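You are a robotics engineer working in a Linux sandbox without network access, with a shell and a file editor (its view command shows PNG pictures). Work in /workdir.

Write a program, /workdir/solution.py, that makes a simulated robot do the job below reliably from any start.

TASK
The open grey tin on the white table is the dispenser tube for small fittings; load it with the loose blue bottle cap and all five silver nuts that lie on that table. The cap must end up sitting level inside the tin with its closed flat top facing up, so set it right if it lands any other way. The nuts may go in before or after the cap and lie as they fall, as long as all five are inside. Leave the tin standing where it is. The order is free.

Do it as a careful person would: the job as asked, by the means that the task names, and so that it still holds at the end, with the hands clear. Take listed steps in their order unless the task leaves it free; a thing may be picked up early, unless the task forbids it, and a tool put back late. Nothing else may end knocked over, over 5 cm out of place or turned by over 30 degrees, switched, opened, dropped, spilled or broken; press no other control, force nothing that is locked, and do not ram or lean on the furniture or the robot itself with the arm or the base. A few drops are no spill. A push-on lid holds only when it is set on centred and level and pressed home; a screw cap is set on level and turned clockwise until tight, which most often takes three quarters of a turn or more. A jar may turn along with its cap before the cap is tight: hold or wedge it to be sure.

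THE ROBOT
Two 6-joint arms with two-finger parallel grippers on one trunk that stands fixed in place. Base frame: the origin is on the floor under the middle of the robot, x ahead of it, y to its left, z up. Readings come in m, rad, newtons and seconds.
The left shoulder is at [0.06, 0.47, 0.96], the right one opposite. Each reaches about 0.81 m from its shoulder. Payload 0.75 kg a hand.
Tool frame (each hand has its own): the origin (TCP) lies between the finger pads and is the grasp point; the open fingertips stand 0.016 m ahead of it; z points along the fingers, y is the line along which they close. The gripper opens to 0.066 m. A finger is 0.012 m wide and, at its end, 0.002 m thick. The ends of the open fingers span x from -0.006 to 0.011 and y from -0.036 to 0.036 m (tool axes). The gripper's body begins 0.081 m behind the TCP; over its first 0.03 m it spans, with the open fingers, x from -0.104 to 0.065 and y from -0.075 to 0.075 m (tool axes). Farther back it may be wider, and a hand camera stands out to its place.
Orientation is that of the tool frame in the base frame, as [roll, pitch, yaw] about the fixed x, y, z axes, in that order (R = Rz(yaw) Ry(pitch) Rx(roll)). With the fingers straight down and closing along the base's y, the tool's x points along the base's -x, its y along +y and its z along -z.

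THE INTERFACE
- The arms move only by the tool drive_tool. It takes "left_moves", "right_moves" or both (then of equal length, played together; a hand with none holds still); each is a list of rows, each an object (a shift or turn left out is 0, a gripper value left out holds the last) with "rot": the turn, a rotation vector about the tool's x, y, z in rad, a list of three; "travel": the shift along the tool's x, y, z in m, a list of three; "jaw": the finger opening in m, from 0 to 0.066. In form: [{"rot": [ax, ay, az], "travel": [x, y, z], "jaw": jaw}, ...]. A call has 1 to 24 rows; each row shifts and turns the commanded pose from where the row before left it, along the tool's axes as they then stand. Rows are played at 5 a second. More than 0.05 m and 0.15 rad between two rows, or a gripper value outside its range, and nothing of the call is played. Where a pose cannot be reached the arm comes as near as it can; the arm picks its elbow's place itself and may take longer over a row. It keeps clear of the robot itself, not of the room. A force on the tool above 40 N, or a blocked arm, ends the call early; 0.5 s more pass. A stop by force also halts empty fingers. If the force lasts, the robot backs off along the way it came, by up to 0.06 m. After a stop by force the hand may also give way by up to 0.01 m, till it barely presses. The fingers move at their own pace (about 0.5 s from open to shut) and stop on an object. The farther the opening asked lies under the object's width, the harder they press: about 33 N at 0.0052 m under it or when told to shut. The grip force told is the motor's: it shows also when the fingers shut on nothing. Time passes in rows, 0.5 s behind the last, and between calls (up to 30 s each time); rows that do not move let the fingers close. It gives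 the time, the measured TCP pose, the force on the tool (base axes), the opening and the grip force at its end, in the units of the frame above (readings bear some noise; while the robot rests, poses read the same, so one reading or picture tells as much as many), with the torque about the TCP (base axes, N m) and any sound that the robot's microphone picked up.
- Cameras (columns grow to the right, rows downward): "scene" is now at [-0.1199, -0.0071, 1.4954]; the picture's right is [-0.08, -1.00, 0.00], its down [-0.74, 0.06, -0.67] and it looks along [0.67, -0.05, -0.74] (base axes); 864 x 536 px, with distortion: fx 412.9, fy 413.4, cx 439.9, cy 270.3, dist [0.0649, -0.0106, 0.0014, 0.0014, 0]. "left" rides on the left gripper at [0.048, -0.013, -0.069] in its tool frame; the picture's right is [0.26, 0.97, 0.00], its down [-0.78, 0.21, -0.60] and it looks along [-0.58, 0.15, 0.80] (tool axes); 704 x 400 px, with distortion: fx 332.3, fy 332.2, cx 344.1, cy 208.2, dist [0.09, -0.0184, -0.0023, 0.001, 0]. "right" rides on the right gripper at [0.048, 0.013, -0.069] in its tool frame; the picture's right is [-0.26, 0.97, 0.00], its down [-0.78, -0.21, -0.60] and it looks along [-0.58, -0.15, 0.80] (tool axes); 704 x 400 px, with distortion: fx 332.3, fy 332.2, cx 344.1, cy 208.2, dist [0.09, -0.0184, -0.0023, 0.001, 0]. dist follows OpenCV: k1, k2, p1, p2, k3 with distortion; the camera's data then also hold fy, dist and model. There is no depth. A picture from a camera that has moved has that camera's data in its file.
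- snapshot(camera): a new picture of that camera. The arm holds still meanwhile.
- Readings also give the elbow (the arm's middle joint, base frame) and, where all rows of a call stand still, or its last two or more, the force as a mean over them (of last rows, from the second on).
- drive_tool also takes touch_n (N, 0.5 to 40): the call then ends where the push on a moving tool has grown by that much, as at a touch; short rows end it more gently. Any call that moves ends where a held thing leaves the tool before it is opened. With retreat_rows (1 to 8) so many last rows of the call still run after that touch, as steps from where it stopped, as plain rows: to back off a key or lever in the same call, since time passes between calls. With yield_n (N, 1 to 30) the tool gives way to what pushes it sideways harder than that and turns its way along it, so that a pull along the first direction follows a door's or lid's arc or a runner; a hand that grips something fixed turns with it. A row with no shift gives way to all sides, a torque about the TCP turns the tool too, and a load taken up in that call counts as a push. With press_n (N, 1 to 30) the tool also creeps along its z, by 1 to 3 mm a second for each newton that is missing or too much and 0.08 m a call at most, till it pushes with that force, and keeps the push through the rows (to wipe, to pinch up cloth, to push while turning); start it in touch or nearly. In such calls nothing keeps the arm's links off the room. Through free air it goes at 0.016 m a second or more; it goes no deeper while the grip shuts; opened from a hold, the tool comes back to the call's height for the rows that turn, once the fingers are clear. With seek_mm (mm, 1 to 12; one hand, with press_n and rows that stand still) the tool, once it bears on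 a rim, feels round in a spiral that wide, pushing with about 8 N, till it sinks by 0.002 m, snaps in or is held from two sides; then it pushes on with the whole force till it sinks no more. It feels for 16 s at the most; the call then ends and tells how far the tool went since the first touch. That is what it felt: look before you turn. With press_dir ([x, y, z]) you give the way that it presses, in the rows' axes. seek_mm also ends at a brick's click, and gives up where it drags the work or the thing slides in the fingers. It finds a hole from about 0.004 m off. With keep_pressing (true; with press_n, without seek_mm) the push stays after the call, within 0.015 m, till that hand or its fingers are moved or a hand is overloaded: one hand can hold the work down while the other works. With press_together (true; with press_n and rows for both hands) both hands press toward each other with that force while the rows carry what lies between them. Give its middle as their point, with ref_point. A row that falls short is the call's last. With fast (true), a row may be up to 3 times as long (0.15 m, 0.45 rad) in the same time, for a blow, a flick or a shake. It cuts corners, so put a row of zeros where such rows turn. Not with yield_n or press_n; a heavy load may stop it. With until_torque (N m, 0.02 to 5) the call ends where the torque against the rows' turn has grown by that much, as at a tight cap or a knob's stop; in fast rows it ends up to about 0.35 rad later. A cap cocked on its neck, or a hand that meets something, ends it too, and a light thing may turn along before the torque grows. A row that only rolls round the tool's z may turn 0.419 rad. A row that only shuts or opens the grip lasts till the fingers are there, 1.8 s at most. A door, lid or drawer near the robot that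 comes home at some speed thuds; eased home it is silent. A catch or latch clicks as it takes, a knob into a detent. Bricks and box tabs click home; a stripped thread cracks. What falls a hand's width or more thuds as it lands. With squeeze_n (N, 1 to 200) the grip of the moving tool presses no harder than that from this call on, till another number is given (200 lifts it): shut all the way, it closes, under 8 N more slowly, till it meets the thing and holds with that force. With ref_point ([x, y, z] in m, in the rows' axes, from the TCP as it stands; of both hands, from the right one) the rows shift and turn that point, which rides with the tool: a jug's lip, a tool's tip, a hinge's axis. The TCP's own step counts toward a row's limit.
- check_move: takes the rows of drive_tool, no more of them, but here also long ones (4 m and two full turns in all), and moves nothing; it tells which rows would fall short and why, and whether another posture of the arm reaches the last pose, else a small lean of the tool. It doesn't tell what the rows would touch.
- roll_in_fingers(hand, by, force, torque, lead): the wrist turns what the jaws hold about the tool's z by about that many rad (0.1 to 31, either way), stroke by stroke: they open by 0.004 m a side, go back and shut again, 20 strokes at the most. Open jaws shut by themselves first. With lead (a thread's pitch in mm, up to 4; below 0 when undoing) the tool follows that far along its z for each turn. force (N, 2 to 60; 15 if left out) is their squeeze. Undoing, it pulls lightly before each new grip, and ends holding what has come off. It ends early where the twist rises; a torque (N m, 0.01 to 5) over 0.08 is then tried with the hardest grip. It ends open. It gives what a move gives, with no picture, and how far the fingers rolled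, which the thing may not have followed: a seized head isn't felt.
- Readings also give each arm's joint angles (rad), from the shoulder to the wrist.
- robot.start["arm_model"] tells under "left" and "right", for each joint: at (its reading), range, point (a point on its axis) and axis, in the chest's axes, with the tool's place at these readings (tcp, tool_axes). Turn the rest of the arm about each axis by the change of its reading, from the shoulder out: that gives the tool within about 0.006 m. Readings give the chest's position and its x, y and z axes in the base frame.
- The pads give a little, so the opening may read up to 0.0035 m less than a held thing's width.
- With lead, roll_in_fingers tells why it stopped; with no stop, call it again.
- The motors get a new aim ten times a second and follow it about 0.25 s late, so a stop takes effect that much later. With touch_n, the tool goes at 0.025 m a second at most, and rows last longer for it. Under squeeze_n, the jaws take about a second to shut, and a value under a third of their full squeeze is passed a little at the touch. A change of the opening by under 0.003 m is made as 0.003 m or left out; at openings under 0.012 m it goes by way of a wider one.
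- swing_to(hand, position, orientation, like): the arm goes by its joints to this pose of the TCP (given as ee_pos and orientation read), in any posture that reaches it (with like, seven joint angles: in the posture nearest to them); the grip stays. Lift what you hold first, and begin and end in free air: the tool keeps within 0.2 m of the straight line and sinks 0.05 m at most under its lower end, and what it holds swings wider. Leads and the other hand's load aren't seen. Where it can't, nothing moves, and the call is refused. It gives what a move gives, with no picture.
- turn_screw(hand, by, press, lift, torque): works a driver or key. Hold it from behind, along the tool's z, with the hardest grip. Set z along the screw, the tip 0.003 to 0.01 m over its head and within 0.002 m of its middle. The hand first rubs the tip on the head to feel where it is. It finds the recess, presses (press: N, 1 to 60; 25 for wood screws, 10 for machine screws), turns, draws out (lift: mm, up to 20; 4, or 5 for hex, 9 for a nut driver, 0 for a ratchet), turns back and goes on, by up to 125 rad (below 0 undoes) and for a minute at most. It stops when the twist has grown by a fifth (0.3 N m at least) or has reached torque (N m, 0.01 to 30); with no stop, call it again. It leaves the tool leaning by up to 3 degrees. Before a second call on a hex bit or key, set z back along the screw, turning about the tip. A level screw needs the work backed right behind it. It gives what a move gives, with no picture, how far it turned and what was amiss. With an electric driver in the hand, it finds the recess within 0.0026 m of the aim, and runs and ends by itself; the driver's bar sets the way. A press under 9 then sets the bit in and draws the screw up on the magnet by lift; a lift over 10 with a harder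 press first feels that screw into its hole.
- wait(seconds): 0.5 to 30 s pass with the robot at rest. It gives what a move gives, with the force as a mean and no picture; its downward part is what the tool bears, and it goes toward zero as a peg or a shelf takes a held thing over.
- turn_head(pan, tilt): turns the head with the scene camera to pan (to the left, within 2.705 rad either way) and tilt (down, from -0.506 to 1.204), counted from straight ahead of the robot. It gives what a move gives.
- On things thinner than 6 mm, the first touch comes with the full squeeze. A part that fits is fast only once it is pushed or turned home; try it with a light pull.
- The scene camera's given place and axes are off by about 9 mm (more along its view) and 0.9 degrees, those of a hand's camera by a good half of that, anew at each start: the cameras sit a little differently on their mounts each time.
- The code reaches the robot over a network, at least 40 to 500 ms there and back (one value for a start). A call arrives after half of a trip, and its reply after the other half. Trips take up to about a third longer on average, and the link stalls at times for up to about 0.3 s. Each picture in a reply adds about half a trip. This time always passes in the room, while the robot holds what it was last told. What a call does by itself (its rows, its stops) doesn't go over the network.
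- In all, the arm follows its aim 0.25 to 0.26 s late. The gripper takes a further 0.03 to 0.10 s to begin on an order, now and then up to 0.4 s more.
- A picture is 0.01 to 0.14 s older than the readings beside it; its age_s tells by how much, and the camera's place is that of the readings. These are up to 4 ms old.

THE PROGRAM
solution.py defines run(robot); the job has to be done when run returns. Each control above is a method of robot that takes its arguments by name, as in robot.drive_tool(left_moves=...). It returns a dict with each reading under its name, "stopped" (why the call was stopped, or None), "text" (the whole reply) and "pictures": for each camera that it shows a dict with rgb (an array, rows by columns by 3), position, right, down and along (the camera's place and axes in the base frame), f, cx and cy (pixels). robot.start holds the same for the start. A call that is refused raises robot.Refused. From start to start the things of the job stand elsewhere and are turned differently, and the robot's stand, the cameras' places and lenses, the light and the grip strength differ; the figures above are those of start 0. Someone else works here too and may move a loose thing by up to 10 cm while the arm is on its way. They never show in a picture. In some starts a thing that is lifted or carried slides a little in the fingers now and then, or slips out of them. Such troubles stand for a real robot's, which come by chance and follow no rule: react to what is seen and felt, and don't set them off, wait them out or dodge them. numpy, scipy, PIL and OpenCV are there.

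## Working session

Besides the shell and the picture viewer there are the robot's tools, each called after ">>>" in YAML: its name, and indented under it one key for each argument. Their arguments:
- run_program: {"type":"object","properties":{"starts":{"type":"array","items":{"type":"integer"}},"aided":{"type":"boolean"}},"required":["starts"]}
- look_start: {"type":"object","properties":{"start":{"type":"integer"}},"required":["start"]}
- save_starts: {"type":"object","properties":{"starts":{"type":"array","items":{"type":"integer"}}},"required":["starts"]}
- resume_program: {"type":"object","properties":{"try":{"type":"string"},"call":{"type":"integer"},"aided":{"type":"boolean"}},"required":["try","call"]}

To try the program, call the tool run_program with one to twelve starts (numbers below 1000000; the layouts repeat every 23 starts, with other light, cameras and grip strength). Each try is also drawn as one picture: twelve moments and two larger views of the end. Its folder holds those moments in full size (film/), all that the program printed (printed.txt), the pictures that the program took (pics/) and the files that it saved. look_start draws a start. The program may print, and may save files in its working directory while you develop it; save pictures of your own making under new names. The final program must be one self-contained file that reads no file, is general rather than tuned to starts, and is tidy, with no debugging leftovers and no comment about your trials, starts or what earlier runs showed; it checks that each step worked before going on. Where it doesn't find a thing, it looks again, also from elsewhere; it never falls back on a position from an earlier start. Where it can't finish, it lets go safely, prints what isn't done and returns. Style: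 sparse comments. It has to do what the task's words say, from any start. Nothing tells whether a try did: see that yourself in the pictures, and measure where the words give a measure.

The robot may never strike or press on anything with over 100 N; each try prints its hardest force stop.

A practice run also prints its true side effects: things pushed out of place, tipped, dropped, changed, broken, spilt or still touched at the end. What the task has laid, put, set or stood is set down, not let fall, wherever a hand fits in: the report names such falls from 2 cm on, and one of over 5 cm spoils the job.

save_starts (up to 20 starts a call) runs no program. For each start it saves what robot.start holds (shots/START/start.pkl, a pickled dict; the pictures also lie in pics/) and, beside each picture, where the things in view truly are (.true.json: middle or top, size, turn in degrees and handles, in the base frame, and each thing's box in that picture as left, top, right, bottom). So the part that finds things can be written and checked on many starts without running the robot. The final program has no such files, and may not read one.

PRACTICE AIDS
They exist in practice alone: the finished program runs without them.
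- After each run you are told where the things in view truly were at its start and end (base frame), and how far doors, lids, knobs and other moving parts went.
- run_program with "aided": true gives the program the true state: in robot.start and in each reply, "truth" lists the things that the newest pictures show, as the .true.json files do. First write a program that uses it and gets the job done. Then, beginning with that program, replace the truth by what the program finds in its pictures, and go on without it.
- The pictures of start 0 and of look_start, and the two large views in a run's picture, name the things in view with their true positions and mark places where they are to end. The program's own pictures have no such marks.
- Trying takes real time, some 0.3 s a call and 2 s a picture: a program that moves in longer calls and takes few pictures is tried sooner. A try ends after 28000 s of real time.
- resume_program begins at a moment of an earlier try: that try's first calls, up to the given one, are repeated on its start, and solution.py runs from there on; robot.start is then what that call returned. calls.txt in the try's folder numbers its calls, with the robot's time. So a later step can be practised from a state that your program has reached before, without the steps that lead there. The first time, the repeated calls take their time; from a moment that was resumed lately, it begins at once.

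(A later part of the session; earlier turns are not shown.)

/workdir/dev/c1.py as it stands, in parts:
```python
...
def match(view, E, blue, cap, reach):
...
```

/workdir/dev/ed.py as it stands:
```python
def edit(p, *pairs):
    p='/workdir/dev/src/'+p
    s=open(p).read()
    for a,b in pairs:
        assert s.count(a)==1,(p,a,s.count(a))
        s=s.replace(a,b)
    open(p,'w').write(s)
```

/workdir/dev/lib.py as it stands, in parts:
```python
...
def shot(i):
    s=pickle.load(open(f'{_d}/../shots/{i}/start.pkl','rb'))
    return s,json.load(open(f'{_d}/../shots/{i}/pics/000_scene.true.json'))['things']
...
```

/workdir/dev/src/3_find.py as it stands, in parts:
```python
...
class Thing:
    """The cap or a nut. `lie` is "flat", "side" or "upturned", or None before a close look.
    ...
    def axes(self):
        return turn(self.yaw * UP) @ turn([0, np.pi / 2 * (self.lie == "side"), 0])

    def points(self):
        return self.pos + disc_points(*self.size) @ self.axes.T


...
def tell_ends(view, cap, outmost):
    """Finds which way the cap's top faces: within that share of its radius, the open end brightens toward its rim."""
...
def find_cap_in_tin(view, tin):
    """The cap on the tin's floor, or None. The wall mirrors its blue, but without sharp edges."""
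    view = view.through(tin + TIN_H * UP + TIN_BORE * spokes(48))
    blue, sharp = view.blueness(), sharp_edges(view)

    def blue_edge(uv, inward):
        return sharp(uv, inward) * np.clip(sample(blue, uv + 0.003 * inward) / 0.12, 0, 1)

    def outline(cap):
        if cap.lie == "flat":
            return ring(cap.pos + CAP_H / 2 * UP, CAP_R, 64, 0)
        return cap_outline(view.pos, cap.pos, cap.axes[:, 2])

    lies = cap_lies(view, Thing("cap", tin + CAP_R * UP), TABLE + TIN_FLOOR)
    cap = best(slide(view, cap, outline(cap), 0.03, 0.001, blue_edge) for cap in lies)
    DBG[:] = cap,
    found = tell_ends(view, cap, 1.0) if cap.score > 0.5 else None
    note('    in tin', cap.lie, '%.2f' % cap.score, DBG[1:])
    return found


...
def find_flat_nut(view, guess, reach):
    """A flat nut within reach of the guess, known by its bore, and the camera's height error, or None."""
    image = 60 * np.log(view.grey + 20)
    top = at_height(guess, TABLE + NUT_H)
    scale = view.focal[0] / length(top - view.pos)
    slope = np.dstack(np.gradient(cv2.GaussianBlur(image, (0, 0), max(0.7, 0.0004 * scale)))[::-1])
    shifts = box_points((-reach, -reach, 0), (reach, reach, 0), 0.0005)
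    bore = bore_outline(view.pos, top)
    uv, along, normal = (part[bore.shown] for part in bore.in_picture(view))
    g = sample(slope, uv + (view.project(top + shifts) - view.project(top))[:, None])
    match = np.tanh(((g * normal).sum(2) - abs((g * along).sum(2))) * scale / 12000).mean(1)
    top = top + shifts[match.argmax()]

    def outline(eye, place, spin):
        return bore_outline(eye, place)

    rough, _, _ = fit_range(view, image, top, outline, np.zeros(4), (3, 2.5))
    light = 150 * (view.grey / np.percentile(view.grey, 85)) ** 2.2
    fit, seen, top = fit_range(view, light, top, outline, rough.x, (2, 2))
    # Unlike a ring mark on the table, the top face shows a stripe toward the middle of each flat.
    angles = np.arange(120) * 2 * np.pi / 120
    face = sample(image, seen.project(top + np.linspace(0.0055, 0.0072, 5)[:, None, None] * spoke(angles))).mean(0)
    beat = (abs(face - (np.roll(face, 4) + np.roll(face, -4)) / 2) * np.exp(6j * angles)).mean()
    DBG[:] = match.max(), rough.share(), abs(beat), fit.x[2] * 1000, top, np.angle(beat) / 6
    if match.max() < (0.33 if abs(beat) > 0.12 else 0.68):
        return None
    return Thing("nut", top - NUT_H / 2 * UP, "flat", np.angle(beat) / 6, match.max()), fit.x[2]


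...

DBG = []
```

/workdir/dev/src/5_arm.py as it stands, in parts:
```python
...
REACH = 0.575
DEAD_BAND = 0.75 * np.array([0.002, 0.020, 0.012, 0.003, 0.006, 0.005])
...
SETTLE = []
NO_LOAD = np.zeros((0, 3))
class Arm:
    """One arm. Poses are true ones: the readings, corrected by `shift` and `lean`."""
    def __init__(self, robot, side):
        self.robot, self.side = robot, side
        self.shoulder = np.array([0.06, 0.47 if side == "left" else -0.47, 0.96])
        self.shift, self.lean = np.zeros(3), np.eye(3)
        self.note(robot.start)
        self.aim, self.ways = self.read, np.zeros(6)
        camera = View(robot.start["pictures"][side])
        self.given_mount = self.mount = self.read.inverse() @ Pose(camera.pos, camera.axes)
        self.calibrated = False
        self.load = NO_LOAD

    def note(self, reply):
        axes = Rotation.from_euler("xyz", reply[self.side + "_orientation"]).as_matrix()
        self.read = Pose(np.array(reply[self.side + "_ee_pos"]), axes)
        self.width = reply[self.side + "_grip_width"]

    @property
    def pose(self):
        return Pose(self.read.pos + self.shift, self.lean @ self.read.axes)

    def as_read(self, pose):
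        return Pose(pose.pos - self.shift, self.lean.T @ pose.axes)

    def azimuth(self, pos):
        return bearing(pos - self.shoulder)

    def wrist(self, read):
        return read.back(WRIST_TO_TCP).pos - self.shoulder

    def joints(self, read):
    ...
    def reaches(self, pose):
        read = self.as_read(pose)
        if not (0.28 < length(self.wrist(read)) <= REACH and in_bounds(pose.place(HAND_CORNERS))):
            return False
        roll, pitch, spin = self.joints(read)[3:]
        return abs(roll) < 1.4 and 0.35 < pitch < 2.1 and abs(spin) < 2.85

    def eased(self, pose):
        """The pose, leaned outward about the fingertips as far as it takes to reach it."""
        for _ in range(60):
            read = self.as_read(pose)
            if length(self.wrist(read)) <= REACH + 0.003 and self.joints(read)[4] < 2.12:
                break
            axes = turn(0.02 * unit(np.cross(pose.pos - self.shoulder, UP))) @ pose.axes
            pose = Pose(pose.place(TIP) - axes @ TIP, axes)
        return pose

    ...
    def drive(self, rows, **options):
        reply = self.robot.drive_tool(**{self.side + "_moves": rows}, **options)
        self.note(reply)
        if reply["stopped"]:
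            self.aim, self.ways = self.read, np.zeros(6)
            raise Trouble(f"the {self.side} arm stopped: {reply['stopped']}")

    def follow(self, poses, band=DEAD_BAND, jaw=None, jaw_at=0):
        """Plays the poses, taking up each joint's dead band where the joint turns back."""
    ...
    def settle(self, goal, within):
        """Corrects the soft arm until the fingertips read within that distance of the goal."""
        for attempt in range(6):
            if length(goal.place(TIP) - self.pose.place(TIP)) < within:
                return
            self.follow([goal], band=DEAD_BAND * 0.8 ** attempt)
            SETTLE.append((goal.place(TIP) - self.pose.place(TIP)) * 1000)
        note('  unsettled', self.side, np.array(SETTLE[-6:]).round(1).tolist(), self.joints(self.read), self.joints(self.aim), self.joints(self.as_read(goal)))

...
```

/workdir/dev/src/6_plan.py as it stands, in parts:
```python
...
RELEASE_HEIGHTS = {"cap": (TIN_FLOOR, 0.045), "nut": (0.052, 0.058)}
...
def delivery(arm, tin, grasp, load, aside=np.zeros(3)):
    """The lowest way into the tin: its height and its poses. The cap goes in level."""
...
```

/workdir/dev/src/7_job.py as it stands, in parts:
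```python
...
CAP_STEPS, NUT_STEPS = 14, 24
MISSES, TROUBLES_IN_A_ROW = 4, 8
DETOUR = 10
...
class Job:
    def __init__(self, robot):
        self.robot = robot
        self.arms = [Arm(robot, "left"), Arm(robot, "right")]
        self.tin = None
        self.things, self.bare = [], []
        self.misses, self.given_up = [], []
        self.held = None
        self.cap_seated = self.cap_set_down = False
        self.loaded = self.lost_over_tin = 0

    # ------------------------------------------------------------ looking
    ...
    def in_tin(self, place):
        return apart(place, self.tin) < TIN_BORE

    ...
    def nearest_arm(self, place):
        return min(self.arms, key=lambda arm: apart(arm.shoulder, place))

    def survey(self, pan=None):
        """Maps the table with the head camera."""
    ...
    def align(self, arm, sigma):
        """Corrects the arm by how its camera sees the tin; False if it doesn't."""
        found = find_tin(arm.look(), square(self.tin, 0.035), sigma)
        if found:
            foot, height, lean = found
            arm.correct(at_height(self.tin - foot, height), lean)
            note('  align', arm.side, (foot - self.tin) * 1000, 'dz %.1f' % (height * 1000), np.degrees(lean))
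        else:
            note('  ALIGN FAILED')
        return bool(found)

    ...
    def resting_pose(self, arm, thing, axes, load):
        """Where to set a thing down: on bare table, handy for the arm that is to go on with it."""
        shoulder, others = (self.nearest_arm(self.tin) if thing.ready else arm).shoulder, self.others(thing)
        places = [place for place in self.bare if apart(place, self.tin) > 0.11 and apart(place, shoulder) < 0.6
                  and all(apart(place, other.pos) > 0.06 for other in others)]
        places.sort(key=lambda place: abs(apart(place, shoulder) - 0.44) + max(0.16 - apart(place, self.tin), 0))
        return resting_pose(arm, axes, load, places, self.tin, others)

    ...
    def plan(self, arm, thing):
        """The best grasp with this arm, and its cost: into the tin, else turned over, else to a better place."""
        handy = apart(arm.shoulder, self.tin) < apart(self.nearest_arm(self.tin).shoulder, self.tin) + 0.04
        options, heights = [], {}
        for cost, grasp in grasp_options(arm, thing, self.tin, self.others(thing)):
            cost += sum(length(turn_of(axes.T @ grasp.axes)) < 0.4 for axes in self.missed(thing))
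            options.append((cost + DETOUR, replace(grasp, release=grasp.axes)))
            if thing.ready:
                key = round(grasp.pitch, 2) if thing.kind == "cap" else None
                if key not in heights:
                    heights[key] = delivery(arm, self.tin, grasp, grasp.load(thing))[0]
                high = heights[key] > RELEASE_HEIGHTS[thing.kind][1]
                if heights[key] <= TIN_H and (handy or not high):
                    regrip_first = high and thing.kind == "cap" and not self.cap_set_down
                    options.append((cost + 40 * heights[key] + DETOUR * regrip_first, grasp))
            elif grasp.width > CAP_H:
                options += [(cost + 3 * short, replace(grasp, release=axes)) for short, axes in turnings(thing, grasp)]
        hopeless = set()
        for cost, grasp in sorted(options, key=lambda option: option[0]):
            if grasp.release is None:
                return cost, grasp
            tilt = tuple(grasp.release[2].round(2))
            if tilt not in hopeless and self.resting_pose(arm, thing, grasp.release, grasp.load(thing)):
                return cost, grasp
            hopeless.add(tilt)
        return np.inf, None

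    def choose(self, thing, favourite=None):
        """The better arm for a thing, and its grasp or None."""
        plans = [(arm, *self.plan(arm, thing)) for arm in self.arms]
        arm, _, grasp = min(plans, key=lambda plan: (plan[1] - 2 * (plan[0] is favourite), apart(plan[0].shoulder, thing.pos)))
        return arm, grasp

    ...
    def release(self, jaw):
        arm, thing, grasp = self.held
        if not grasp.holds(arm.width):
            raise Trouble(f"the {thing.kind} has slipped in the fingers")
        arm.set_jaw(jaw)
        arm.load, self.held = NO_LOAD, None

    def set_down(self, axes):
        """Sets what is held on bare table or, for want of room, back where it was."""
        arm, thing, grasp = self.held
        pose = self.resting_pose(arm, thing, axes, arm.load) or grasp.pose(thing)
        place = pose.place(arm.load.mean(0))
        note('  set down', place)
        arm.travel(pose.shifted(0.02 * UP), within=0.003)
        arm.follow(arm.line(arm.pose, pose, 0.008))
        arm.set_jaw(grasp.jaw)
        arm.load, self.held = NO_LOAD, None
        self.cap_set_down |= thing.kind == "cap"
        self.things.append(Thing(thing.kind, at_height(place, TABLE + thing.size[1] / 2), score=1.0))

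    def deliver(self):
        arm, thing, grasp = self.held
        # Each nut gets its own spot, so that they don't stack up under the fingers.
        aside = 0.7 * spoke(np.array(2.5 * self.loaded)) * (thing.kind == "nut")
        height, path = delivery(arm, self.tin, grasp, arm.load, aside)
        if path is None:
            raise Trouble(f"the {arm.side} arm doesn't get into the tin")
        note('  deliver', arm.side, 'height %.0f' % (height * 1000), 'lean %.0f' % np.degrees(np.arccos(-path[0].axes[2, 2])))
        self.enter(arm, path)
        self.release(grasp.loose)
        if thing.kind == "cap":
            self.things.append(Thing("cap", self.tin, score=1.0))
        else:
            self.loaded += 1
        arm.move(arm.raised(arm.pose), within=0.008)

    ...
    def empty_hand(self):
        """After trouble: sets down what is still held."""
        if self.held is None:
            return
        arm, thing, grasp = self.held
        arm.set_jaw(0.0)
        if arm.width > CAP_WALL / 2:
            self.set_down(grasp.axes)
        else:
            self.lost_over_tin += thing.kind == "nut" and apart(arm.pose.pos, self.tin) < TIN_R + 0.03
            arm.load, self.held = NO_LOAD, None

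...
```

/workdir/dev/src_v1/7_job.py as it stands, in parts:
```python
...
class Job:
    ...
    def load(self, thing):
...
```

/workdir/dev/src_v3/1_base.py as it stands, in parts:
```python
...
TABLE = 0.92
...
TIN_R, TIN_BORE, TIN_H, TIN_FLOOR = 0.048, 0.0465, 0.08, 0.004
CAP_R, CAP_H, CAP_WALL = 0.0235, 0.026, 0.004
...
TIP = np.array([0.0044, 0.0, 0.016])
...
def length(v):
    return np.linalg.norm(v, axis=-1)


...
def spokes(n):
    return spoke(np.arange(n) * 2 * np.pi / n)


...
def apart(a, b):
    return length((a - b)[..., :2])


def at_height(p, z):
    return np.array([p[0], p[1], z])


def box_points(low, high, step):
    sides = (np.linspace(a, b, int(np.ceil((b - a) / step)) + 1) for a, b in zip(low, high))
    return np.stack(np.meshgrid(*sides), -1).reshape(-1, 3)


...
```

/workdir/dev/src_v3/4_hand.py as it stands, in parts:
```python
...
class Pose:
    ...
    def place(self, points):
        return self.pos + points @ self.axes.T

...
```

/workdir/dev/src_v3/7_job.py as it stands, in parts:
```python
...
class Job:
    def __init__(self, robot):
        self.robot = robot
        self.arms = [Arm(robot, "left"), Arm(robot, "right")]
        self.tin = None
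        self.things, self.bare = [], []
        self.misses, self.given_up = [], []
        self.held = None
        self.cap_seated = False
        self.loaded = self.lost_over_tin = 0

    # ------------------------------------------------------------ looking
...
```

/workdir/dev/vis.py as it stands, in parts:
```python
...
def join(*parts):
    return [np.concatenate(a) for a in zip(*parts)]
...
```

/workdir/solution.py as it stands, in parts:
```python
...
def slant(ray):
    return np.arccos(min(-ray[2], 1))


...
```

```bash
cd /workdir/dev; python - <<'E'
from ed import edit
edit('5_arm.py',('''        """Corrects the soft arm until the fingertips read within that distance of the goal."""
        for attempt in range(6):
            if length(goal.place(TIP) - self.pose.place(TIP)) < within:
                return
            self.follow([goal], band=DEAD_BAND * 0.8 ** attempt)
''','''        """Corrects the soft arm until the fingertips read near the goal, asking less of it with each attempt."""
        for attempt in range(10):
            if length(goal.place(TIP) - self.pose.place(TIP)) < within * (1 + 0.11 * attempt):
                return
            self.follow([goal], band=DEAD_BAND * max(0.8 ** attempt, 0.5))
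'''),('''    def as_read(self, pose):''','''    @property
    def reach(self):
        """Plans are made with an empty hand, and keep some reach in reserve."""
        return REACH + 0.005 * bool(len(self.load))

    def as_read(self, pose):'''),('<= REACH and in_bounds','<= self.reach and in_bounds'),('<= REACH + 0.003 and','<= self.reach + 0.003 and'))
edit('7_job.py',('''        handy = apart(arm.shoulder, self.tin) < apart(self.nearest_arm(self.tin).shoulder, self.tin) + 0.04
''',''),('''                high = heights[key] > RELEASE_HEIGHTS[thing.kind][1]
                if heights[key] <= TIN_H and (handy or not high):
                    regrip_first = high and thing.kind == "cap" and not self.cap_set_down
                    options.append((cost + 40 * heights[key] + DETOUR * regrip_first, grasp))
''','''                if heights[key] <= TIN_H:
                    regrip_first = heights[key] > RELEASE_HEIGHTS[thing.kind][1] and self.regrips < REGRIPS
                    options.append((cost + 40 * heights[key] + 2 * DETOUR * regrip_first, grasp))
'''),('''        self.cap_seated = self.cap_set_down = False
        self.loaded = self.lost_over_tin = 0
''','''        self.cap_seated = False
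        self.loaded = self.lost_over_tin = self.regrips = 0
'''),('''        self.cap_set_down |= thing.kind == "cap"
''','''        self.regrips += thing.ready
'''),('''        self.release(grasp.loose)
''','''        self.release(grasp.loose)
        self.regrips = 0
'''),('MISSES, TROUBLES_IN_A_ROW = 4, 8','MISSES, REGRIPS, TROUBLES_IN_A_ROW = 4, 2, 8'),
('''        places = [place for place in self.bare if apart(place, self.tin) > 0.11 and apart(place, shoulder) < 0.6
                  and all(apart(place, other.pos) > 0.06 for other in others)]
''','''        places = [place for place in self.bare
                  if apart(place, self.tin) > 0.11 and all(apart(place, other.pos) > 0.06 for other in others)]
'''),
('''        if arm.width > CAP_WALL / 2:
            self.set_down(grasp.axes)
''','''        if arm.width > CAP_WALL / 2:
            self.survey()
            self.set_down(grasp.axes)
'''))
E
cat > p5.py <<'E'
# simulate relays until delivery
from lib import *
import time,sys
class R: pass
for i in range(int(sys.argv[1]),23,2):
    s,T=shot(i); r=R(); r.start=s; job=Job(r)
    job.tin=at_height([t for t in T if t['name']=='spares tin'][0]['centre'],TABLE)
    c=np.array([t for t in T if t['name']=='cap'][0]['centre'])
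    nuts=[Thing('nut',np.array(t['centre']),'flat') for t in T if t['name']=='nut']
    job.bare=[p for p in job.tin+box_points((0,-0.3,0),(0.16,0.3,0),0.02)]
    row=[]; t0=time.time()
    for off in [np.zeros(3),*0.1*spokes(8)]:
        t=Thing('cap',c+off,'flat'); job.regrips=0; cell=''
        if apart(t.pos,job.tin)<TIN_R+CAP_R+0.005 or any(apart(t.pos,n.pos)<0.04 for n in nuts): row.append('-'); continue
        for _ in range(5):
            job.things=[t]+nuts
            arm,g=job.choose(t)
            if g is None: cell+='XXX'; break
            arm.load=g.load(t)
            if g.release is None:
                cell+=arm.side[0]+'%.0f'%(1000*delivery(arm,job.tin,g,g.load(t))[0]); arm.load=NO_LOAD; break
            p=job.resting_pose(arm,t,g.release,arm.load).place(arm.load.mean(0)); arm.load=NO_LOAD
            cell+=arm.side[0]+'>(%.2f %.2f)'%tuple(p[:2]); t=Thing('cap',at_height(p,c[2]),'flat'); job.regrips+=1
        row.append(cell)
    print('%2d'%i,job.tin[:2].round(2).tolist(),' '.join(row),'%.0fs'%(time.time()-t0),flush=True)
E
(python p5.py 0 > /tmp/a.txt &  python p5.py 1 > /tmp/b.txt; wait); cat /tmp/a.txt /tmp/b.txt | sort -n
```

```text
 0 [0.4, -0.04] l37 l>(0.52 -0.02)r44 l37 - l37 l37 l44 r44 l>(0.40 0.10)l37 1s
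 1 [0.38, -0.01] l32 l32 l32 l32 - - - - l33 1s
 2 [0.42, 0.07] l30 l>(0.44 0.23)l29 l39 l29 l29 - - r>(0.42 -0.09)r44 l>(0.44 0.23)l29 2s
 3 [0.38, 0.02] l30 l33 l32 l30 l30 - - l32 l33 2s
 4 [0.36, -0.11] r40 l44 l44 l44 l44 r32 r29 r32 r40 2s
 5 [0.44, 0.04] l32 l>(0.48 0.34)l32 l39 l32 - l32 - l>(0.48 0.34)l32 l40 2s
 6 [0.45, -0.01] l37 l37 l37 - l37 l37 - - l>(0.45 0.15)l37 1s
 7 [0.36, -0.11] r37 l44 l44 l44 r40 r30 - r30 r33 2s
 8 [0.44, -0.03] l40 l40 l40 l40 - l40 - - l40 1s
 9 [0.34, 0.0] l30 l32 - l30 l30 - - l39 l33 2s
10 [0.4, -0.13] r40 l>(0.40 0.03)r33 l>(0.40 0.03)r33 l>(0.40 0.07)r37 r40 r30 - l>(0.40 0.03)r33 l>(0.40 0.03)r33 4s
11 [0.41, 0.1] l28 l29 l28 l28 l28 l28 - - l30 3s
12 [0.4, -0.03] l37 l37 l37 l37 l37 l37 - - l37 2s
13 [0.36, 0.04] l29 l29 l29 - l29 - l29 l29 l30 3s
14 [0.44, 0.05] l32 l34 l34 l32 l34 - l32 l32 l32 2s
15 [0.46, 0.01] l37 l37 l37 l37 l37 l37 l37 - l37 2s
16 [0.52, 0.0] l44 l>(0.52 0.30)l44 l44 l44 l44 l44 - - l>(0.52 0.30)l44 1s
17 [0.48, 0.02] l37 l>(0.48 0.26)l37 l40 l37 l37 l37 - - l44 1s
18 [0.32, 0.13] l27 l27 l27 l27 l27 l27 - l27 l29 6s
19 [0.35, 0.01] l29 l30 l29 l29 l29 l29 l29 l32 l30 3s
20 [0.46, -0.04] l44 l>(0.47 0.12)l44 l44 - l44 l44 l44 l44 l44 1s
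21 [0.45, 0.03] l33 l37 l33 l33 l33 l33 - l33 l33 2s
22 [0.38, -0.01] l32 l40 l33 l32 l32 - l32 l37 l40 1s
```

```bash
cd /workdir/dev; rm -rf src_v4; cp -r src src_v4; python - <<'E'
import re,glob
from ed import edit
edit('7_job.py',('''            note('  align', arm.side, (foot - self.tin) * 1000, 'dz %.1f' % (height * 1000), np.degrees(lean))
        else:
            note('  ALIGN FAILED')
''',''))
edit('3_find.py',('''    found = tell_ends(view, cap, 1.0) if cap.score > 0.5 else None
    note('    in tin', cap.lie, '%.2f' % cap.score, DBG[1:])
    return found
''','''    return tell_ends(view, cap, 1.0) if cap.score > 0.5 else None
'''),('''

DBG = []''',''),('''    rough, _, _ = fit_range''','''    rough, _, _ = fit_range'''))
edit('5_arm.py',('def note(self, reply)','def update(self, reply)'),('self.note(robot.start)','self.update(robot.start)'),('self.note(reply)','self.update(reply)'))
for f in glob.glob('src/*.py'):
    L=[l for l in open(f).read().split('\n') if not re.match(r'\s*(note\(|DBG|SETTLE)',l)]
    open(f,'w').write('\n'.join(L))
E
grep -n "note\|DBG\|SETTLE" src/*.py; tail -c 200 src/3_find.py | cat -A | tail -4
cat > drv_log.py <<'E'

import pickle, traceback, sys
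LOG = []
np.set_printoptions(precision=3, suppress=True, linewidth=250)
def note(*a):
    with open('log.txt', 'a') as f: print(*a, file=f)
def show(ts): return [(n.kind, n.lie, n.pos[:2].round(3).tolist(), round(float(n.score), 3)) for n in ts]
_look = Arm.look
def look(arm):
    v = _look(arm); w = copy.copy(v); w.rgb = v.rgb.astype(np.uint8); w.grey = None; w.free = v.free.astype(np.uint8)
    f = sys._getframe(1); job = f.f_locals.get('self')
    if len(LOG) < 150:
        LOG.append(dict(tag=f.f_code.co_name, caller=f.f_back.f_code.co_name, side=arm.side, view=vars(w), pose=vars(arm.pose), width=arm.width, mount=vars(arm.mount),
                    load=arm.load, tin=getattr(job, 'tin', None), truth=TRUTH[0], thing=vars(f.f_locals['thing']).copy() if 'thing' in f.f_locals else None))
    return v
Arm.look = look
TRUTH = [None]
class Spy:
    def __init__(s, robot): s._r = robot; s.start = robot.start; s.Refused = robot.Refused; s.n = 0
    def __getattr__(s, name):
        def call(**k):
            r = getattr(s._r, name)(**k); s.n += 1
            if name == 'snapshot': TRUTH[0] = r.get('truth')
            if r.get('stopped'): note('   [call %d] stopped:' % s.n, r['stopped'])
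            if name == 'drive_tool' and 'sound' in r['text'].lower(): note('   [call %d]' % s.n, [l for l in r['text'].split('\n') if 'sound' in l.lower()])
            return r
        return call
def hook(cls, name, before=None, after=None):
    old = getattr(cls, name)
    def wrapped(self, *a, **k):
        state = before(self, *a, **k) if before else None
        try: r = old(self, *a, **k)
        except Trouble as t:
            if name in ('carry', 'empty_hand', 'find'): note('TROUBLE', t)
            raise
        if after: after(self, state, r, *a, **k)
        return r
    setattr(cls, name, wrapped)
hook(Job, 'survey', after=lambda j, s, r, *a: note('survey', j.tin, show(j.things), len(j.bare)))
hook(Job, 'align', lambda j, arm, *a: arm.shift, lambda j, s, r, arm, *a: note('  align', arm.side, (arm.shift - s) * 1000) if r else note('  ALIGN FAILED'))
hook(Job, 'calibrate', after=lambda j, s, r, arm: note('  mount', arm.side, (arm.mount.pos - arm.given_mount.pos) * 1000))
hook(Job, 'inspect', after=lambda j, s, r, arm, g: note('inspect', arm.side, g.pos[:2], 'in tin' * bool(j.in_tin(g.pos)), show(r)))
hook(Job, 'refine', lambda j, arm, t: (t.pos, arm.shift), lambda j, s, r, arm, t: note('  refine', (t.pos - s[0] + (arm.shift - s[1])) * 1000))
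hook(Job, 'pick', lambda j, arm, t, g: note(' pick', arm.side, t.kind, t.lie, t.pos, 'pitch %.0f' % np.degrees(g.pitch), 'into tin' if g.release is None else 'to table'),
     lambda j, s, r, arm, t, g: note('  grip', arm.width, (arm.pose.place(TIP) - g.pose(t).place(TIP)) * 1000))
hook(Job, 'enter', lambda j, arm, path, *a: len(arm.load) and note('  deliver', arm.side, 'height %.0f' % (1000 * (arm.points(path[-1])[:, 2].min() - TABLE)), 'lean %.0f' % np.degrees(slant(path[0].axes[:, 2]))),
     lambda j, s, r, arm, path, *a: note('  at', (arm.pose.place(TIP) - path[-1].place(TIP)) * 1000, arm.width))
hook(Job, 'set_down', after=lambda j, s, r, *a: note('  set down', j.things[-1].pos))
for name in ('carry', 'empty_hand', 'find'): hook(Job, name)
hook(Arm, 'settle', after=lambda arm, s, r, goal, w: length(goal.place(TIP) - arm.pose.place(TIP)) > 1.5 * w and note('  unsettled', arm.side, w, (goal.place(TIP) - arm.pose.place(TIP)) * 1000))
_release = Job.release
def release(self, jaw):
    thing = self.held[1]; self.held[0].look(); _release(self, jaw)
Job.release = release
_run = run
def run(robot):
    try: _run(Spy(robot))
    finally: pickle.dump(LOG, open('log.pkl', 'wb'))
E
cat > rep.py <<'E'
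import sys,glob,re
for d in sorted(glob.glob('/workdir/runs/%s_start*'%sys.argv[1])):
    try: L=open(d+'/log.txt').read().replace('array','').split('\n')
    except Exception: continue
    n=lambda k: sum(k in l for l in L)
    print(d[14:],'picks',n(' pick '),'insp',n('inspect'),'surv',n('survey'),'setdown',n('set down'),'unsettled',n('unsettled'),' '.join('%s/%s/%s'%(l.split()[1][0],l.split()[3],l.split()[5]) for l in L if 'deliver' in l))
    for l in L:
        if any(k in l for k in('TROUBLE','FAILED','stopped','sound','side','upturned')) and not l.startswith(('inspect','survey')): print('     ',l[:160])
E
./build.sh drv_log.py; python -c "import ast;ast.parse(open('/workdir/solution.py').read())"; python -m pyflakes /workdir/solution.py 2>&1 | head
```

```text
ew.project(rings)) + 10)[:, view.sees(rings).all(0)]$
    shadowed = len(near) > 16 and np.median(far) - np.percentile(near, 75) > 0.07$
    return (nut, 0.0) if shadowed and nut.score > 0.3 else None$
$
python3.13: No module named pyflakes
```

>>> run_program:
  starts: [161,162,163,164,165,166,167,168,169,170,171,172]
  aided: true

```text
start 161: the program ran to its end; ended at 218 s after 154 calls; force stops 0; side effects: none; picture: runs/017_start161/film.png
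truly, at the start (base frame, m): cap middle [0.53, 0.09, 0.933], turned -90.0 degrees; nut middle [0.366, 0.164, 0.924], turned 54.0 degrees; spares tin middle [0.404, -0.036, 0.96], turned -149.0 degrees; nut middle [0.586, -0.17, 0.924], turned 18.0 degrees; nut middle [0.334, -0.141, 0.924], turned 179.0 degrees; nut middle [0.532, 0.16, 0.924], turned -70.0 degrees; nut middle [0.577, -0.205, 0.924], turned -99.0 degrees
truly, at the end (base frame, m): cap middle [0.415, -0.054, 0.937], turned -104.0 degrees; tin top [0.404, -0.036, 0.924], turned -149.0 degrees; nut middle [0.413, -0.049, 0.958], turned -133.0 degrees; spares tin middle [0.404, -0.036, 0.96], turned -149.0 degrees; nut middle [0.395, -0.029, 0.932], turned -130.0 degrees; nut middle [0.427, -0.06, 0.954], turned 43.0 degrees; front dock contact block middle [0.61, -0.741, 0.984], slid to -0.0 (shut 0.0, open 0.003); square adapter plate middle [0.663, -0.447, 0.929], turned -92.0 degrees
truly, parts that move: front dock contact block slides from 0 (shut) to 3 (open) mm: -0 at the start, -0 to -0 on the way, -0 at the end; corner dock lock pin slides from 0 (shut) to 26 (open) mm: 0 at the start, 0 to 0 on the way, 0 at the end; corner dock contact block slides from 0 (shut) to 3 (open) mm: 2 at the start, 2 to 2 on the way, 2 at the end
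The cap sits top up in the tin, and all the nuts are in.

start 162: the program ran to its end; ended at 246 s after 157 calls; force stops 0; side effects: none; picture: runs/017_start162/film.png
truly, at the start (base frame, m): cap middle [0.44, 0.106, 0.933], turned -90.0 degrees; nut middle [0.318, 0.112, 0.924], turned -13.0 degrees; spares tin middle [0.378, -0.012, 0.96], turned 163.0 degrees; nut middle [0.554, -0.137, 0.924], turned -70.0 degrees; nut middle [0.423, -0.225, 0.924], turned 161.0 degrees; nut middle [0.348, 0.191, 0.924], turned 46.0 degrees; nut middle [0.416, -0.28, 0.924], turned 4.0 degrees
truly, at the end (base frame, m): cap middle [0.39, -0.028, 0.937], turned -97.0 degrees; tin top [0.378, -0.012, 0.924], turned 163.0 degrees; nut middle [0.385, -0.008, 0.954], turned 5.0 degrees; spares tin middle [0.378, -0.012, 0.96], turned 163.0 degrees; nut middle [0.371, -0.019, 0.954], turned -57.0 degrees; nut middle [0.384, 0.017, 0.928], turned -114.0 degrees; nut middle [0.378, -0.033, 0.958], turned 66.0 degrees; nut middle [0.358, 0.009, 0.928], turned -83.0 degrees; square adapter plate middle [0.573, -0.431, 0.929], turned -92.0 degrees
truly, parts that move: corner dock lock pin slides from 0 (shut) to 26 (open) mm: 0 at the start, 0 to 0 on the way, 0 at the end
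The cap sits top up in the tin, and all the nuts are in.

start 163: the program ran to its end; ended at 315 s after 161 calls; force stops 0; side effects: none; picture: runs/017_start163/film.png
truly, at the start (base frame, m): cap middle [0.54, 0.136, 0.933], turned -90.0 degrees; nut middle [0.41, -0.01, 0.924], turned -101.0 degrees; spares tin middle [0.416, 0.072, 0.96], turned -88.0 degrees; nut middle [0.579, -0.159, 0.924], turned -81.0 degrees; nut middle [0.524, -0.219, 0.924], turned 43.0 degrees; nut middle [0.48, 0.315, 0.924], turned -143.0 degrees; nut middle [0.46, -0.315, 0.924], turned -88.0 degrees
truly, at the end (base frame, m): cap middle [0.424, 0.063, 0.937], turned -103.0 degrees; tin top [0.416, 0.072, 0.924], turned -88.0 degrees; nut middle [0.407, 0.101, 0.932], turned 73.0 degrees; spares tin middle [0.416, 0.072, 0.96], turned -88.0 degrees; nut middle [0.391, 0.082, 0.932], turned 106.0 degrees; nut middle [0.426, 0.102, 0.928], turned -77.0 degrees; nut middle [0.41, 0.069, 0.954], turned -107.0 degrees; nut middle [0.448, 0.085, 0.928], turned -137.0 degrees; front dock contact block middle [0.66, -0.591, 0.984], slid to -0.0 (shut 0.0, open 0.003)
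truly, parts that move: front dock contact block slides from 0 (shut) to 3 (open) mm: -0 at the start, -0 to -0 on the way, -0 at the end; front dock lock pin slides from 0 (shut) to 26 (open) mm: 0 at the start, 0 to 0 on the way, 0 at the end; corner dock lock pin slides from 0 (shut) to 26 (open) mm: 0 at the start, 0 to 0 on the way, 0 at the end; corner dock contact block slides from 0 (shut) to 3 (open) mm: 2 at the start, 2 to 2 on the way, 2 at the end
Trouble: the nut is not where it lay.
The cap sits top up in the tin, and all the nuts are in.

start 164: the program ran to its end; ended at 167 s after 144 calls; force stops 0; side effects: none; picture: runs/017_start164/film.png
truly, at the start (base frame, m): cap middle [0.49, 0.166, 0.933], turned -90.0 degrees; tin top [0.382, 0.015, 0.924], turned -10.0 degrees; nut middle [0.431, 0.116, 0.924], turned -160.0 degrees; spares tin middle [0.382, 0.015, 0.96], turned -10.0 degrees; nut middle [0.541, -0.076, 0.924], turned 85.0 degrees; nut middle [0.417, -0.117, 0.924], turned 93.0 degrees; nut middle [0.398, 0.193, 0.924], turned -113.0 degrees; nut middle [0.514, -0.202, 0.924], turned -134.0 degrees
truly, at the end (base frame, m): cap middle [0.387, 0.006, 0.937], turned -106.0 degrees; tin top [0.382, 0.015, 0.924], turned -10.0 degrees; nut middle [0.396, 0.005, 0.954], turned -174.0 degrees; spares tin middle [0.382, 0.015, 0.96], turned -10.0 degrees; nut middle [0.405, 0.033, 0.932], turned 60.0 degrees; nut middle [0.379, 0.02, 0.954], turned -122.0 degrees; square adapter plate middle [0.623, -0.371, 0.929], turned -92.0 degrees
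truly, parts that move: front dock contact block slides from 0 (shut) to 3 (open) mm: -0 at the start, -0 to -0 on the way, -0 at the end; corner dock lock pin slides from 0 (shut) to 26 (open) mm: 0 at the start, 0 to 0 on the way, 0 at the end; corner dock contact block slides from 0 (shut) to 3 (open) mm: 2 at the start, 2 to 2 on the way, 2 at the end
The cap sits top up in the tin, and all the nuts are in.

start 165: the program ran to its end; ended at 258 s after 156 calls; force stops 0; side effects: none; picture: runs/017_start165/film.png
truly, at the start (base frame, m): cap middle [0.49, 0.035, 0.933], turned -90.0 degrees; tin top [0.359, -0.109, 0.924], turned 3.0 degrees; nut middle [0.372, 0.122, 0.924], turned -137.0 degrees; spares tin middle [0.359, -0.109, 0.96], turned 3.0 degrees; nut middle [0.529, -0.19, 0.924], turned 128.0 degrees; nut middle [0.401, -0.241, 0.924], turned -138.0 degrees; nut middle [0.341, -0.012, 0.924], turned 36.0 degrees; nut middle [0.563, -0.336, 0.924], turned -153.0 degrees
truly, at the end (base frame, m): cap middle [0.369, -0.093, 0.937], turned -86.0 degrees; tin top [0.358, -0.109, 0.924], turned 2.0 degrees; nut middle [0.369, -0.143, 0.928], turned -15.0 degrees; spares tin middle [0.358, -0.109, 0.96], turned 2.0 degrees; nut middle [0.358, -0.105, 0.954], turned 170.0 degrees; nut middle [0.366, -0.124, 0.932], turned 164.0 degrees; square adapter plate middle [0.623, -0.502, 0.929], turned -92.0 degrees
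truly, parts that move: front dock contact block slides from 0 (shut) to 3 (open) mm: -0 at the start, -0 to -0 on the way, -0 at the end; corner dock lock pin slides from 0 (shut) to 26 (open) mm: 0 at the start, 0 to 0 on the way, 0 at the end; corner dock contact block slides from 0 (shut) to 3 (open) mm: 2 at the start, 2 to 2 on the way, 2 at the end
The cap sits top up in the tin, and all the nuts are in.

start 166: the program ran to its end; ended at 237 s after 173 calls; force stops 0; side effects: none; picture: runs/017_start166/film.png
truly, at the start (base frame, m): cap middle [0.54, 0.154, 0.933], turned -90.0 degrees; nut middle [0.546, 0.202, 0.924], turned 44.0 degrees; spares tin middle [0.439, 0.038, 0.96], turned -78.0 degrees; nut middle [0.601, -0.133, 0.924], turned 90.0 degrees; nut middle [0.484, -0.051, 0.924], turned 95.0 degrees; nut middle [0.499, 0.201, 0.924], turned -6.0 degrees; nut middle [0.553, -0.211, 0.924], turned -54.0 degrees; square adapter plate middle [0.673, -0.383, 0.929], turned -92.0 degrees
truly, at the end (base frame, m): cap middle [0.45, 0.024, 0.937], turned -105.0 degrees; tin top [0.439, 0.038, 0.924], turned -78.0 degrees; nut middle [0.454, 0.028, 0.954], turned 9.0 degrees; spares tin middle [0.439, 0.038, 0.96], turned -78.0 degrees; nut middle [0.468, 0.052, 0.932], turned 97.0 degrees; nut middle [0.435, 0.037, 0.954], turned -49.0 degrees
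truly, parts that move: corner dock lock pin slides from 0 (shut) to 26 (open) mm: 0 at the start, 0 to 0 on the way, 0 at the end; corner dock contact block slides from 0 (shut) to 3 (open) mm: 2 at the start, 2 to 2 on the way, 2 at the end
The cap sits top up in the tin, and all the nuts are in.

start 167: the program ran to its end; ended at 219 s after 154 calls; force stops 0; side effects: none; picture: runs/017_start167/film.png
truly, at the start (base frame, m): cap middle [0.49, 0.104, 0.933], turned -90.0 degrees; nut middle [0.351, -0.033, 0.924], turned 3.0 degrees; spares tin middle [0.451, -0.012, 0.96], turned 21.0 degrees; nut middle [0.584, -0.114, 0.924], turned 33.0 degrees; nut middle [0.383, -0.177, 0.924], turned -91.0 degrees; nut middle [0.47, 0.219, 0.924], turned 83.0 degrees; nut middle [0.512, -0.263, 0.924], turned 111.0 degrees
truly, at the end (base frame, m): cap middle [0.465, -0.026, 0.937], turned -104.0 degrees; nut middle [0.465, -0.007, 0.954], turned 55.0 degrees; spares tin middle [0.451, -0.012, 0.96], turned 21.0 degrees; nut middle [0.474, -0.028, 0.954], turned -136.0 degrees; front dock contact block middle [0.61, -0.64, 0.984], slid to -0.0 (shut 0.0, open 0.003); square adapter plate middle [0.623, -0.433, 0.929], turned -92.0 degrees; front dock lock pin middle [0.592, -0.73, 0.985], slid to 0.0 (shut 0.0, open 0.026)
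truly, parts that move: front dock contact block slides from 0 (shut) to 3 (open) mm: -0 at the start, -0 to -0 on the way, -0 at the end; front dock lock pin slides from 0 (shut) to 26 (open) mm: 0 at the start, 0 to 0 on the way, 0 at the end; corner dock lock pin slides from 0 (shut) to 26 (open) mm: 0 at the start, 0 to 0 on the way, 0 at the end
The cap sits top up in the tin, and all the nuts are in.

start 168: the program ran to its end; ended at 184 s after 155 calls; force stops 0; side effects: none; picture: runs/017_start168/film.png
truly, at the start (base frame, m): cap middle [0.44, 0.039, 0.933], turned -90.0 degrees; tin top [0.358, -0.113, 0.924], turned -178.0 degrees; nut middle [0.381, 0.043, 0.924], turned -109.0 degrees; spares tin middle [0.358, -0.113, 0.96], turned -178.0 degrees; nut middle [0.442, -0.161, 0.924], turned -39.0 degrees; nut middle [0.33, -0.284, 0.924], turned -136.0 degrees; nut middle [0.389, -0.021, 0.924], turned 68.0 degrees; nut middle [0.501, -0.304, 0.924], turned 36.0 degrees
truly, at the end (base frame, m): cap middle [0.372, -0.096, 0.937], turned -93.0 degrees; nut middle [0.336, -0.134, 0.932], turned -134.0 degrees; spares tin middle [0.361, -0.111, 0.96], turned -177.0 degrees; nut middle [0.364, -0.103, 0.954], turned -135.0 degrees; nut middle [0.349, -0.14, 0.928], turned 154.0 degrees; square adapter plate middle [0.573, -0.498, 0.929], turned -92.0 degrees; front dock contact block middle [0.56, -0.69, 0.984], slid to -0.0 (shut 0.0, open 0.003); front dock lock pin middle [0.542, -0.78, 0.985], slid to 0.0 (shut 0.0, open 0.026)
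truly, parts that move: front dock contact block slides from 0 (shut) to 3 (open) mm: -0 at the start, -0 to -0 on the way, -0 at the end; front dock lock pin slides from 0 (shut) to 26 (open) mm: 0 at the start, 0 to 0 on the way, 0 at the end; corner dock lock pin slides from 0 (shut) to 26 (open) mm: 0 at the start, 0 to 0 on the way, 0 at the end; corner dock contact block slides from 0 (shut) to 3 (open) mm: 2 at the start, 2 to 2 on the way, 2 at the end
The cap sits top up in the tin, and all the nuts are in.

start 169: the program ran to its end; ended at 215 s after 150 calls; force stops 0; side effects: none; picture: runs/017_start169/film.png
truly, at the start (base frame, m): cap middle [0.49, 0.1, 0.933], turned -90.0 degrees; nut middle [0.446, 0.154, 0.924], turned 59.0 degrees; spares tin middle [0.443, -0.028, 0.96], turned -88.0 degrees; nut middle [0.362, -0.149, 0.924], turned -145.0 degrees; nut middle [0.337, -0.045, 0.924], turned 63.0 degrees; nut middle [0.387, 0.159, 0.924], turned -46.0 degrees; nut middle [0.37, -0.222, 0.924], turned 85.0 degrees
truly, at the end (base frame, m): cap middle [0.456, -0.044, 0.937], turned -101.0 degrees; tin top [0.443, -0.028, 0.924], turned -89.0 degrees; nut middle [0.47, -0.05, 0.954], turned -135.0 degrees; spares tin middle [0.443, -0.028, 0.96], turned -89.0 degrees; nut middle [0.476, -0.018, 0.932], turned 19.0 degrees; nut middle [0.438, -0.017, 0.928], turned 13.0 degrees; nut middle [0.455, -0.04, 0.954], turned 106.0 degrees; square adapter plate middle [0.623, -0.437, 0.929], turned -92.0 degrees; front dock contact block middle [0.61, -0.69, 0.984], slid to -0.0 (shut 0.0, open 0.003); front dock lock pin middle [0.592, -0.78, 0.985], slid to 0.0 (shut 0.0, open 0.026)
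truly, parts that move: front dock contact block slides from 0 (shut) to 3 (open) mm: -0 at the start, -0 to -0 on the way, -0 at the end; corner dock lock pin slides from 0 (shut) to 26 (open) mm: 0 at the start, 0 to 0 on the way, 0 at the end; corner dock contact block slides from 0 (shut) to 3 (open) mm: 2 at the start, 2 to 2 on the way, 2 at the end; front dock lock pin slides from 0 (shut) to 26 (open) mm: 0 at the start, 0 to 0 on the way, 0 at the end
The cap sits top up in the tin, and all the nuts are in.

start 170: the program ran to its end; ended at 210 s after 154 calls; force stops 0; side effects: none; picture: runs/017_start170/film.png
truly, at the start (base frame, m): cap middle [0.44, 0.121, 0.933], turned -90.0 degrees; tin top [0.345, 0.001, 0.924], turned -132.0 degrees; nut middle [0.32, 0.094, 0.924], turned -152.0 degrees; spares tin middle [0.345, 0.001, 0.96], turned -132.0 degrees; nut middle [0.48, -0.171, 0.924], turned -3.0 degrees; nut middle [0.359, -0.116, 0.924], turned -113.0 degrees; nut middle [0.497, 0.164, 0.924], turned -117.0 degrees; nut middle [0.401, -0.261, 0.924], turned 77.0 degrees
truly, at the end (base frame, m): cap middle [0.351, -0.01, 0.937], turned -107.0 degrees; tin top [0.345, 0.001, 0.924], turned -133.0 degrees; nut middle [0.349, 0.031, 0.928], turned -19.0 degrees; spares tin middle [0.345, 0.001, 0.96], turned -133.0 degrees; nut middle [0.337, -0.002, 0.954], turned 1.0 degrees; nut middle [0.354, 0.006, 0.959], turned -121.0 degrees; nut middle [0.357, -0.007, 0.954], turned -117.0 degrees; nut middle [0.365, 0.026, 0.932], turned -97.0 degrees; square adapter plate middle [0.573, -0.417, 0.929], turned -92.0 degrees
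truly, parts that move: front dock contact block slides from 0 (shut) to 3 (open) mm: -0 at the start, -0 to -0 on the way, -0 at the end; corner dock lock pin slides from 0 (shut) to 26 (open) mm: 0 at the start, 0 to 0 on the way, 0 at the end; corner dock contact block slides from 0 (shut) to 3 (open) mm: 2 at the start, 2 to 2 on the way, 2 at the end
Trouble: the nut is not where it lay.
The cap sits top up in the tin, and all the nuts are in.

start 171: the program ran to its end; ended at 153 s after 134 calls; force stops 0; side effects: none; picture: runs/017_start171/film.png
truly, at the start (base frame, m): cap middle [0.44, 0.039, 0.933], turned -90.0 degrees; nut middle [0.362, -0.018, 0.924], turned 100.0 degrees; spares tin middle [0.4, -0.128, 0.96], turned -40.0 degrees; nut middle [0.305, -0.16, 0.924], turned -11.0 degrees; nut middle [0.352, -0.235, 0.924], turned 152.0 degrees; nut middle [0.293, 0.0, 0.924], turned -172.0 degrees; nut middle [0.335, -0.282, 0.924], turned 112.0 degrees; square adapter plate middle [0.573, -0.498, 0.929], turned -92.0 degrees
truly, at the end (base frame, m): cap middle [0.411, -0.115, 0.937], turned -98.0 degrees; nut middle [0.406, -0.131, 0.954], turned 106.0 degrees; spares tin middle [0.4, -0.128, 0.96], turned -40.0 degrees; nut middle [0.397, -0.118, 0.958], turned 101.0 degrees; square adapter plate middle [0.573, -0.498, 0.929], turned -92.0 degrees; front dock contact block middle [0.56, -0.741, 0.984], slid to -0.0 (shut 0.0, open 0.003)
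truly, parts that move: front dock contact block slides from 0 (shut) to 3 (open) mm: -0 at the start, -0 to -0 on the way, -0 at the end; corner dock lock pin slides from 0 (shut) to 26 (open) mm: 0 at the start, 0 to 0 on the way, 0 at the end; corner dock contact block slides from 0 (shut) to 3 (open) mm: 2 at the start, 2 to 2 on the way, 2 at the end
The cap sits top up in the tin, and all the nuts are in.

start 172: the program ran to its end; ended at 220 s after 143 calls; force stops 0; side effects: none; picture: runs/017_start172/film.png
truly, at the start (base frame, m): cap middle [0.44, 0.204, 0.933], turned -90.0 degrees; nut middle [0.308, 0.265, 0.924], turned -57.0 degrees; spares tin middle [0.408, 0.095, 0.96], turned -80.0 degrees; nut middle [0.458, -0.18, 0.924], turned 51.0 degrees; nut middle [0.425, -0.101, 0.924], turned -103.0 degrees; nut middle [0.374, 0.334, 0.924], turned -7.0 degrees; nut middle [0.366, -0.156, 0.924], turned -71.0 degrees; square adapter plate middle [0.573, -0.333, 0.929], turned -92.0 degrees; front dock contact block middle [0.56, -0.69, 0.984], slid to -0.0 (shut 0.0, open 0.003); front dock lock pin middle [0.542, -0.78, 0.985], slid to 0.0 (shut 0.0, open 0.026)
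truly, at the end (base frame, m): cap middle [0.402, 0.086, 0.937], turned -38.0 degrees; tin top [0.408, 0.094, 0.924], turned -80.0 degrees; nut middle [0.409, 0.1, 0.954], turned 14.0 degrees; spares tin middle [0.408, 0.094, 0.96], turned -80.0 degrees; nut middle [0.426, 0.12, 0.932], turned -71.0 degrees; nut middle [0.434, 0.107, 0.932], turned -143.0 degrees; nut middle [0.398, 0.088, 0.958], turned -100.0 degrees; nut middle [0.408, 0.122, 0.928], turned 138.0 degrees; square adapter plate middle [0.573, -0.333, 0.929], turned -92.0 degrees; front dock contact block middle [0.56, -0.69, 0.984], slid to -0.0 (shut 0.0, open 0.003)
truly, parts that move: front dock contact block slides from 0 (shut) to 3 (open) mm: -0 at the start, -0 to -0 on the way, -0 at the end; front dock lock pin slides from 0 (shut) to 26 (open) mm: 0 at the start, 0 to 0 on the way, 0 at the end; corner dock lock pin slides from 0 (shut) to 26 (open) mm: 0 at the start, 0 to 0 on the way, 0 at the end; corner dock contact block slides from 0 (shut) to 3 (open) mm: 2 at the start, 2 to 2 on the way, 2 at the end
The cap sits top up in the tin, and all the nuts are in.
```

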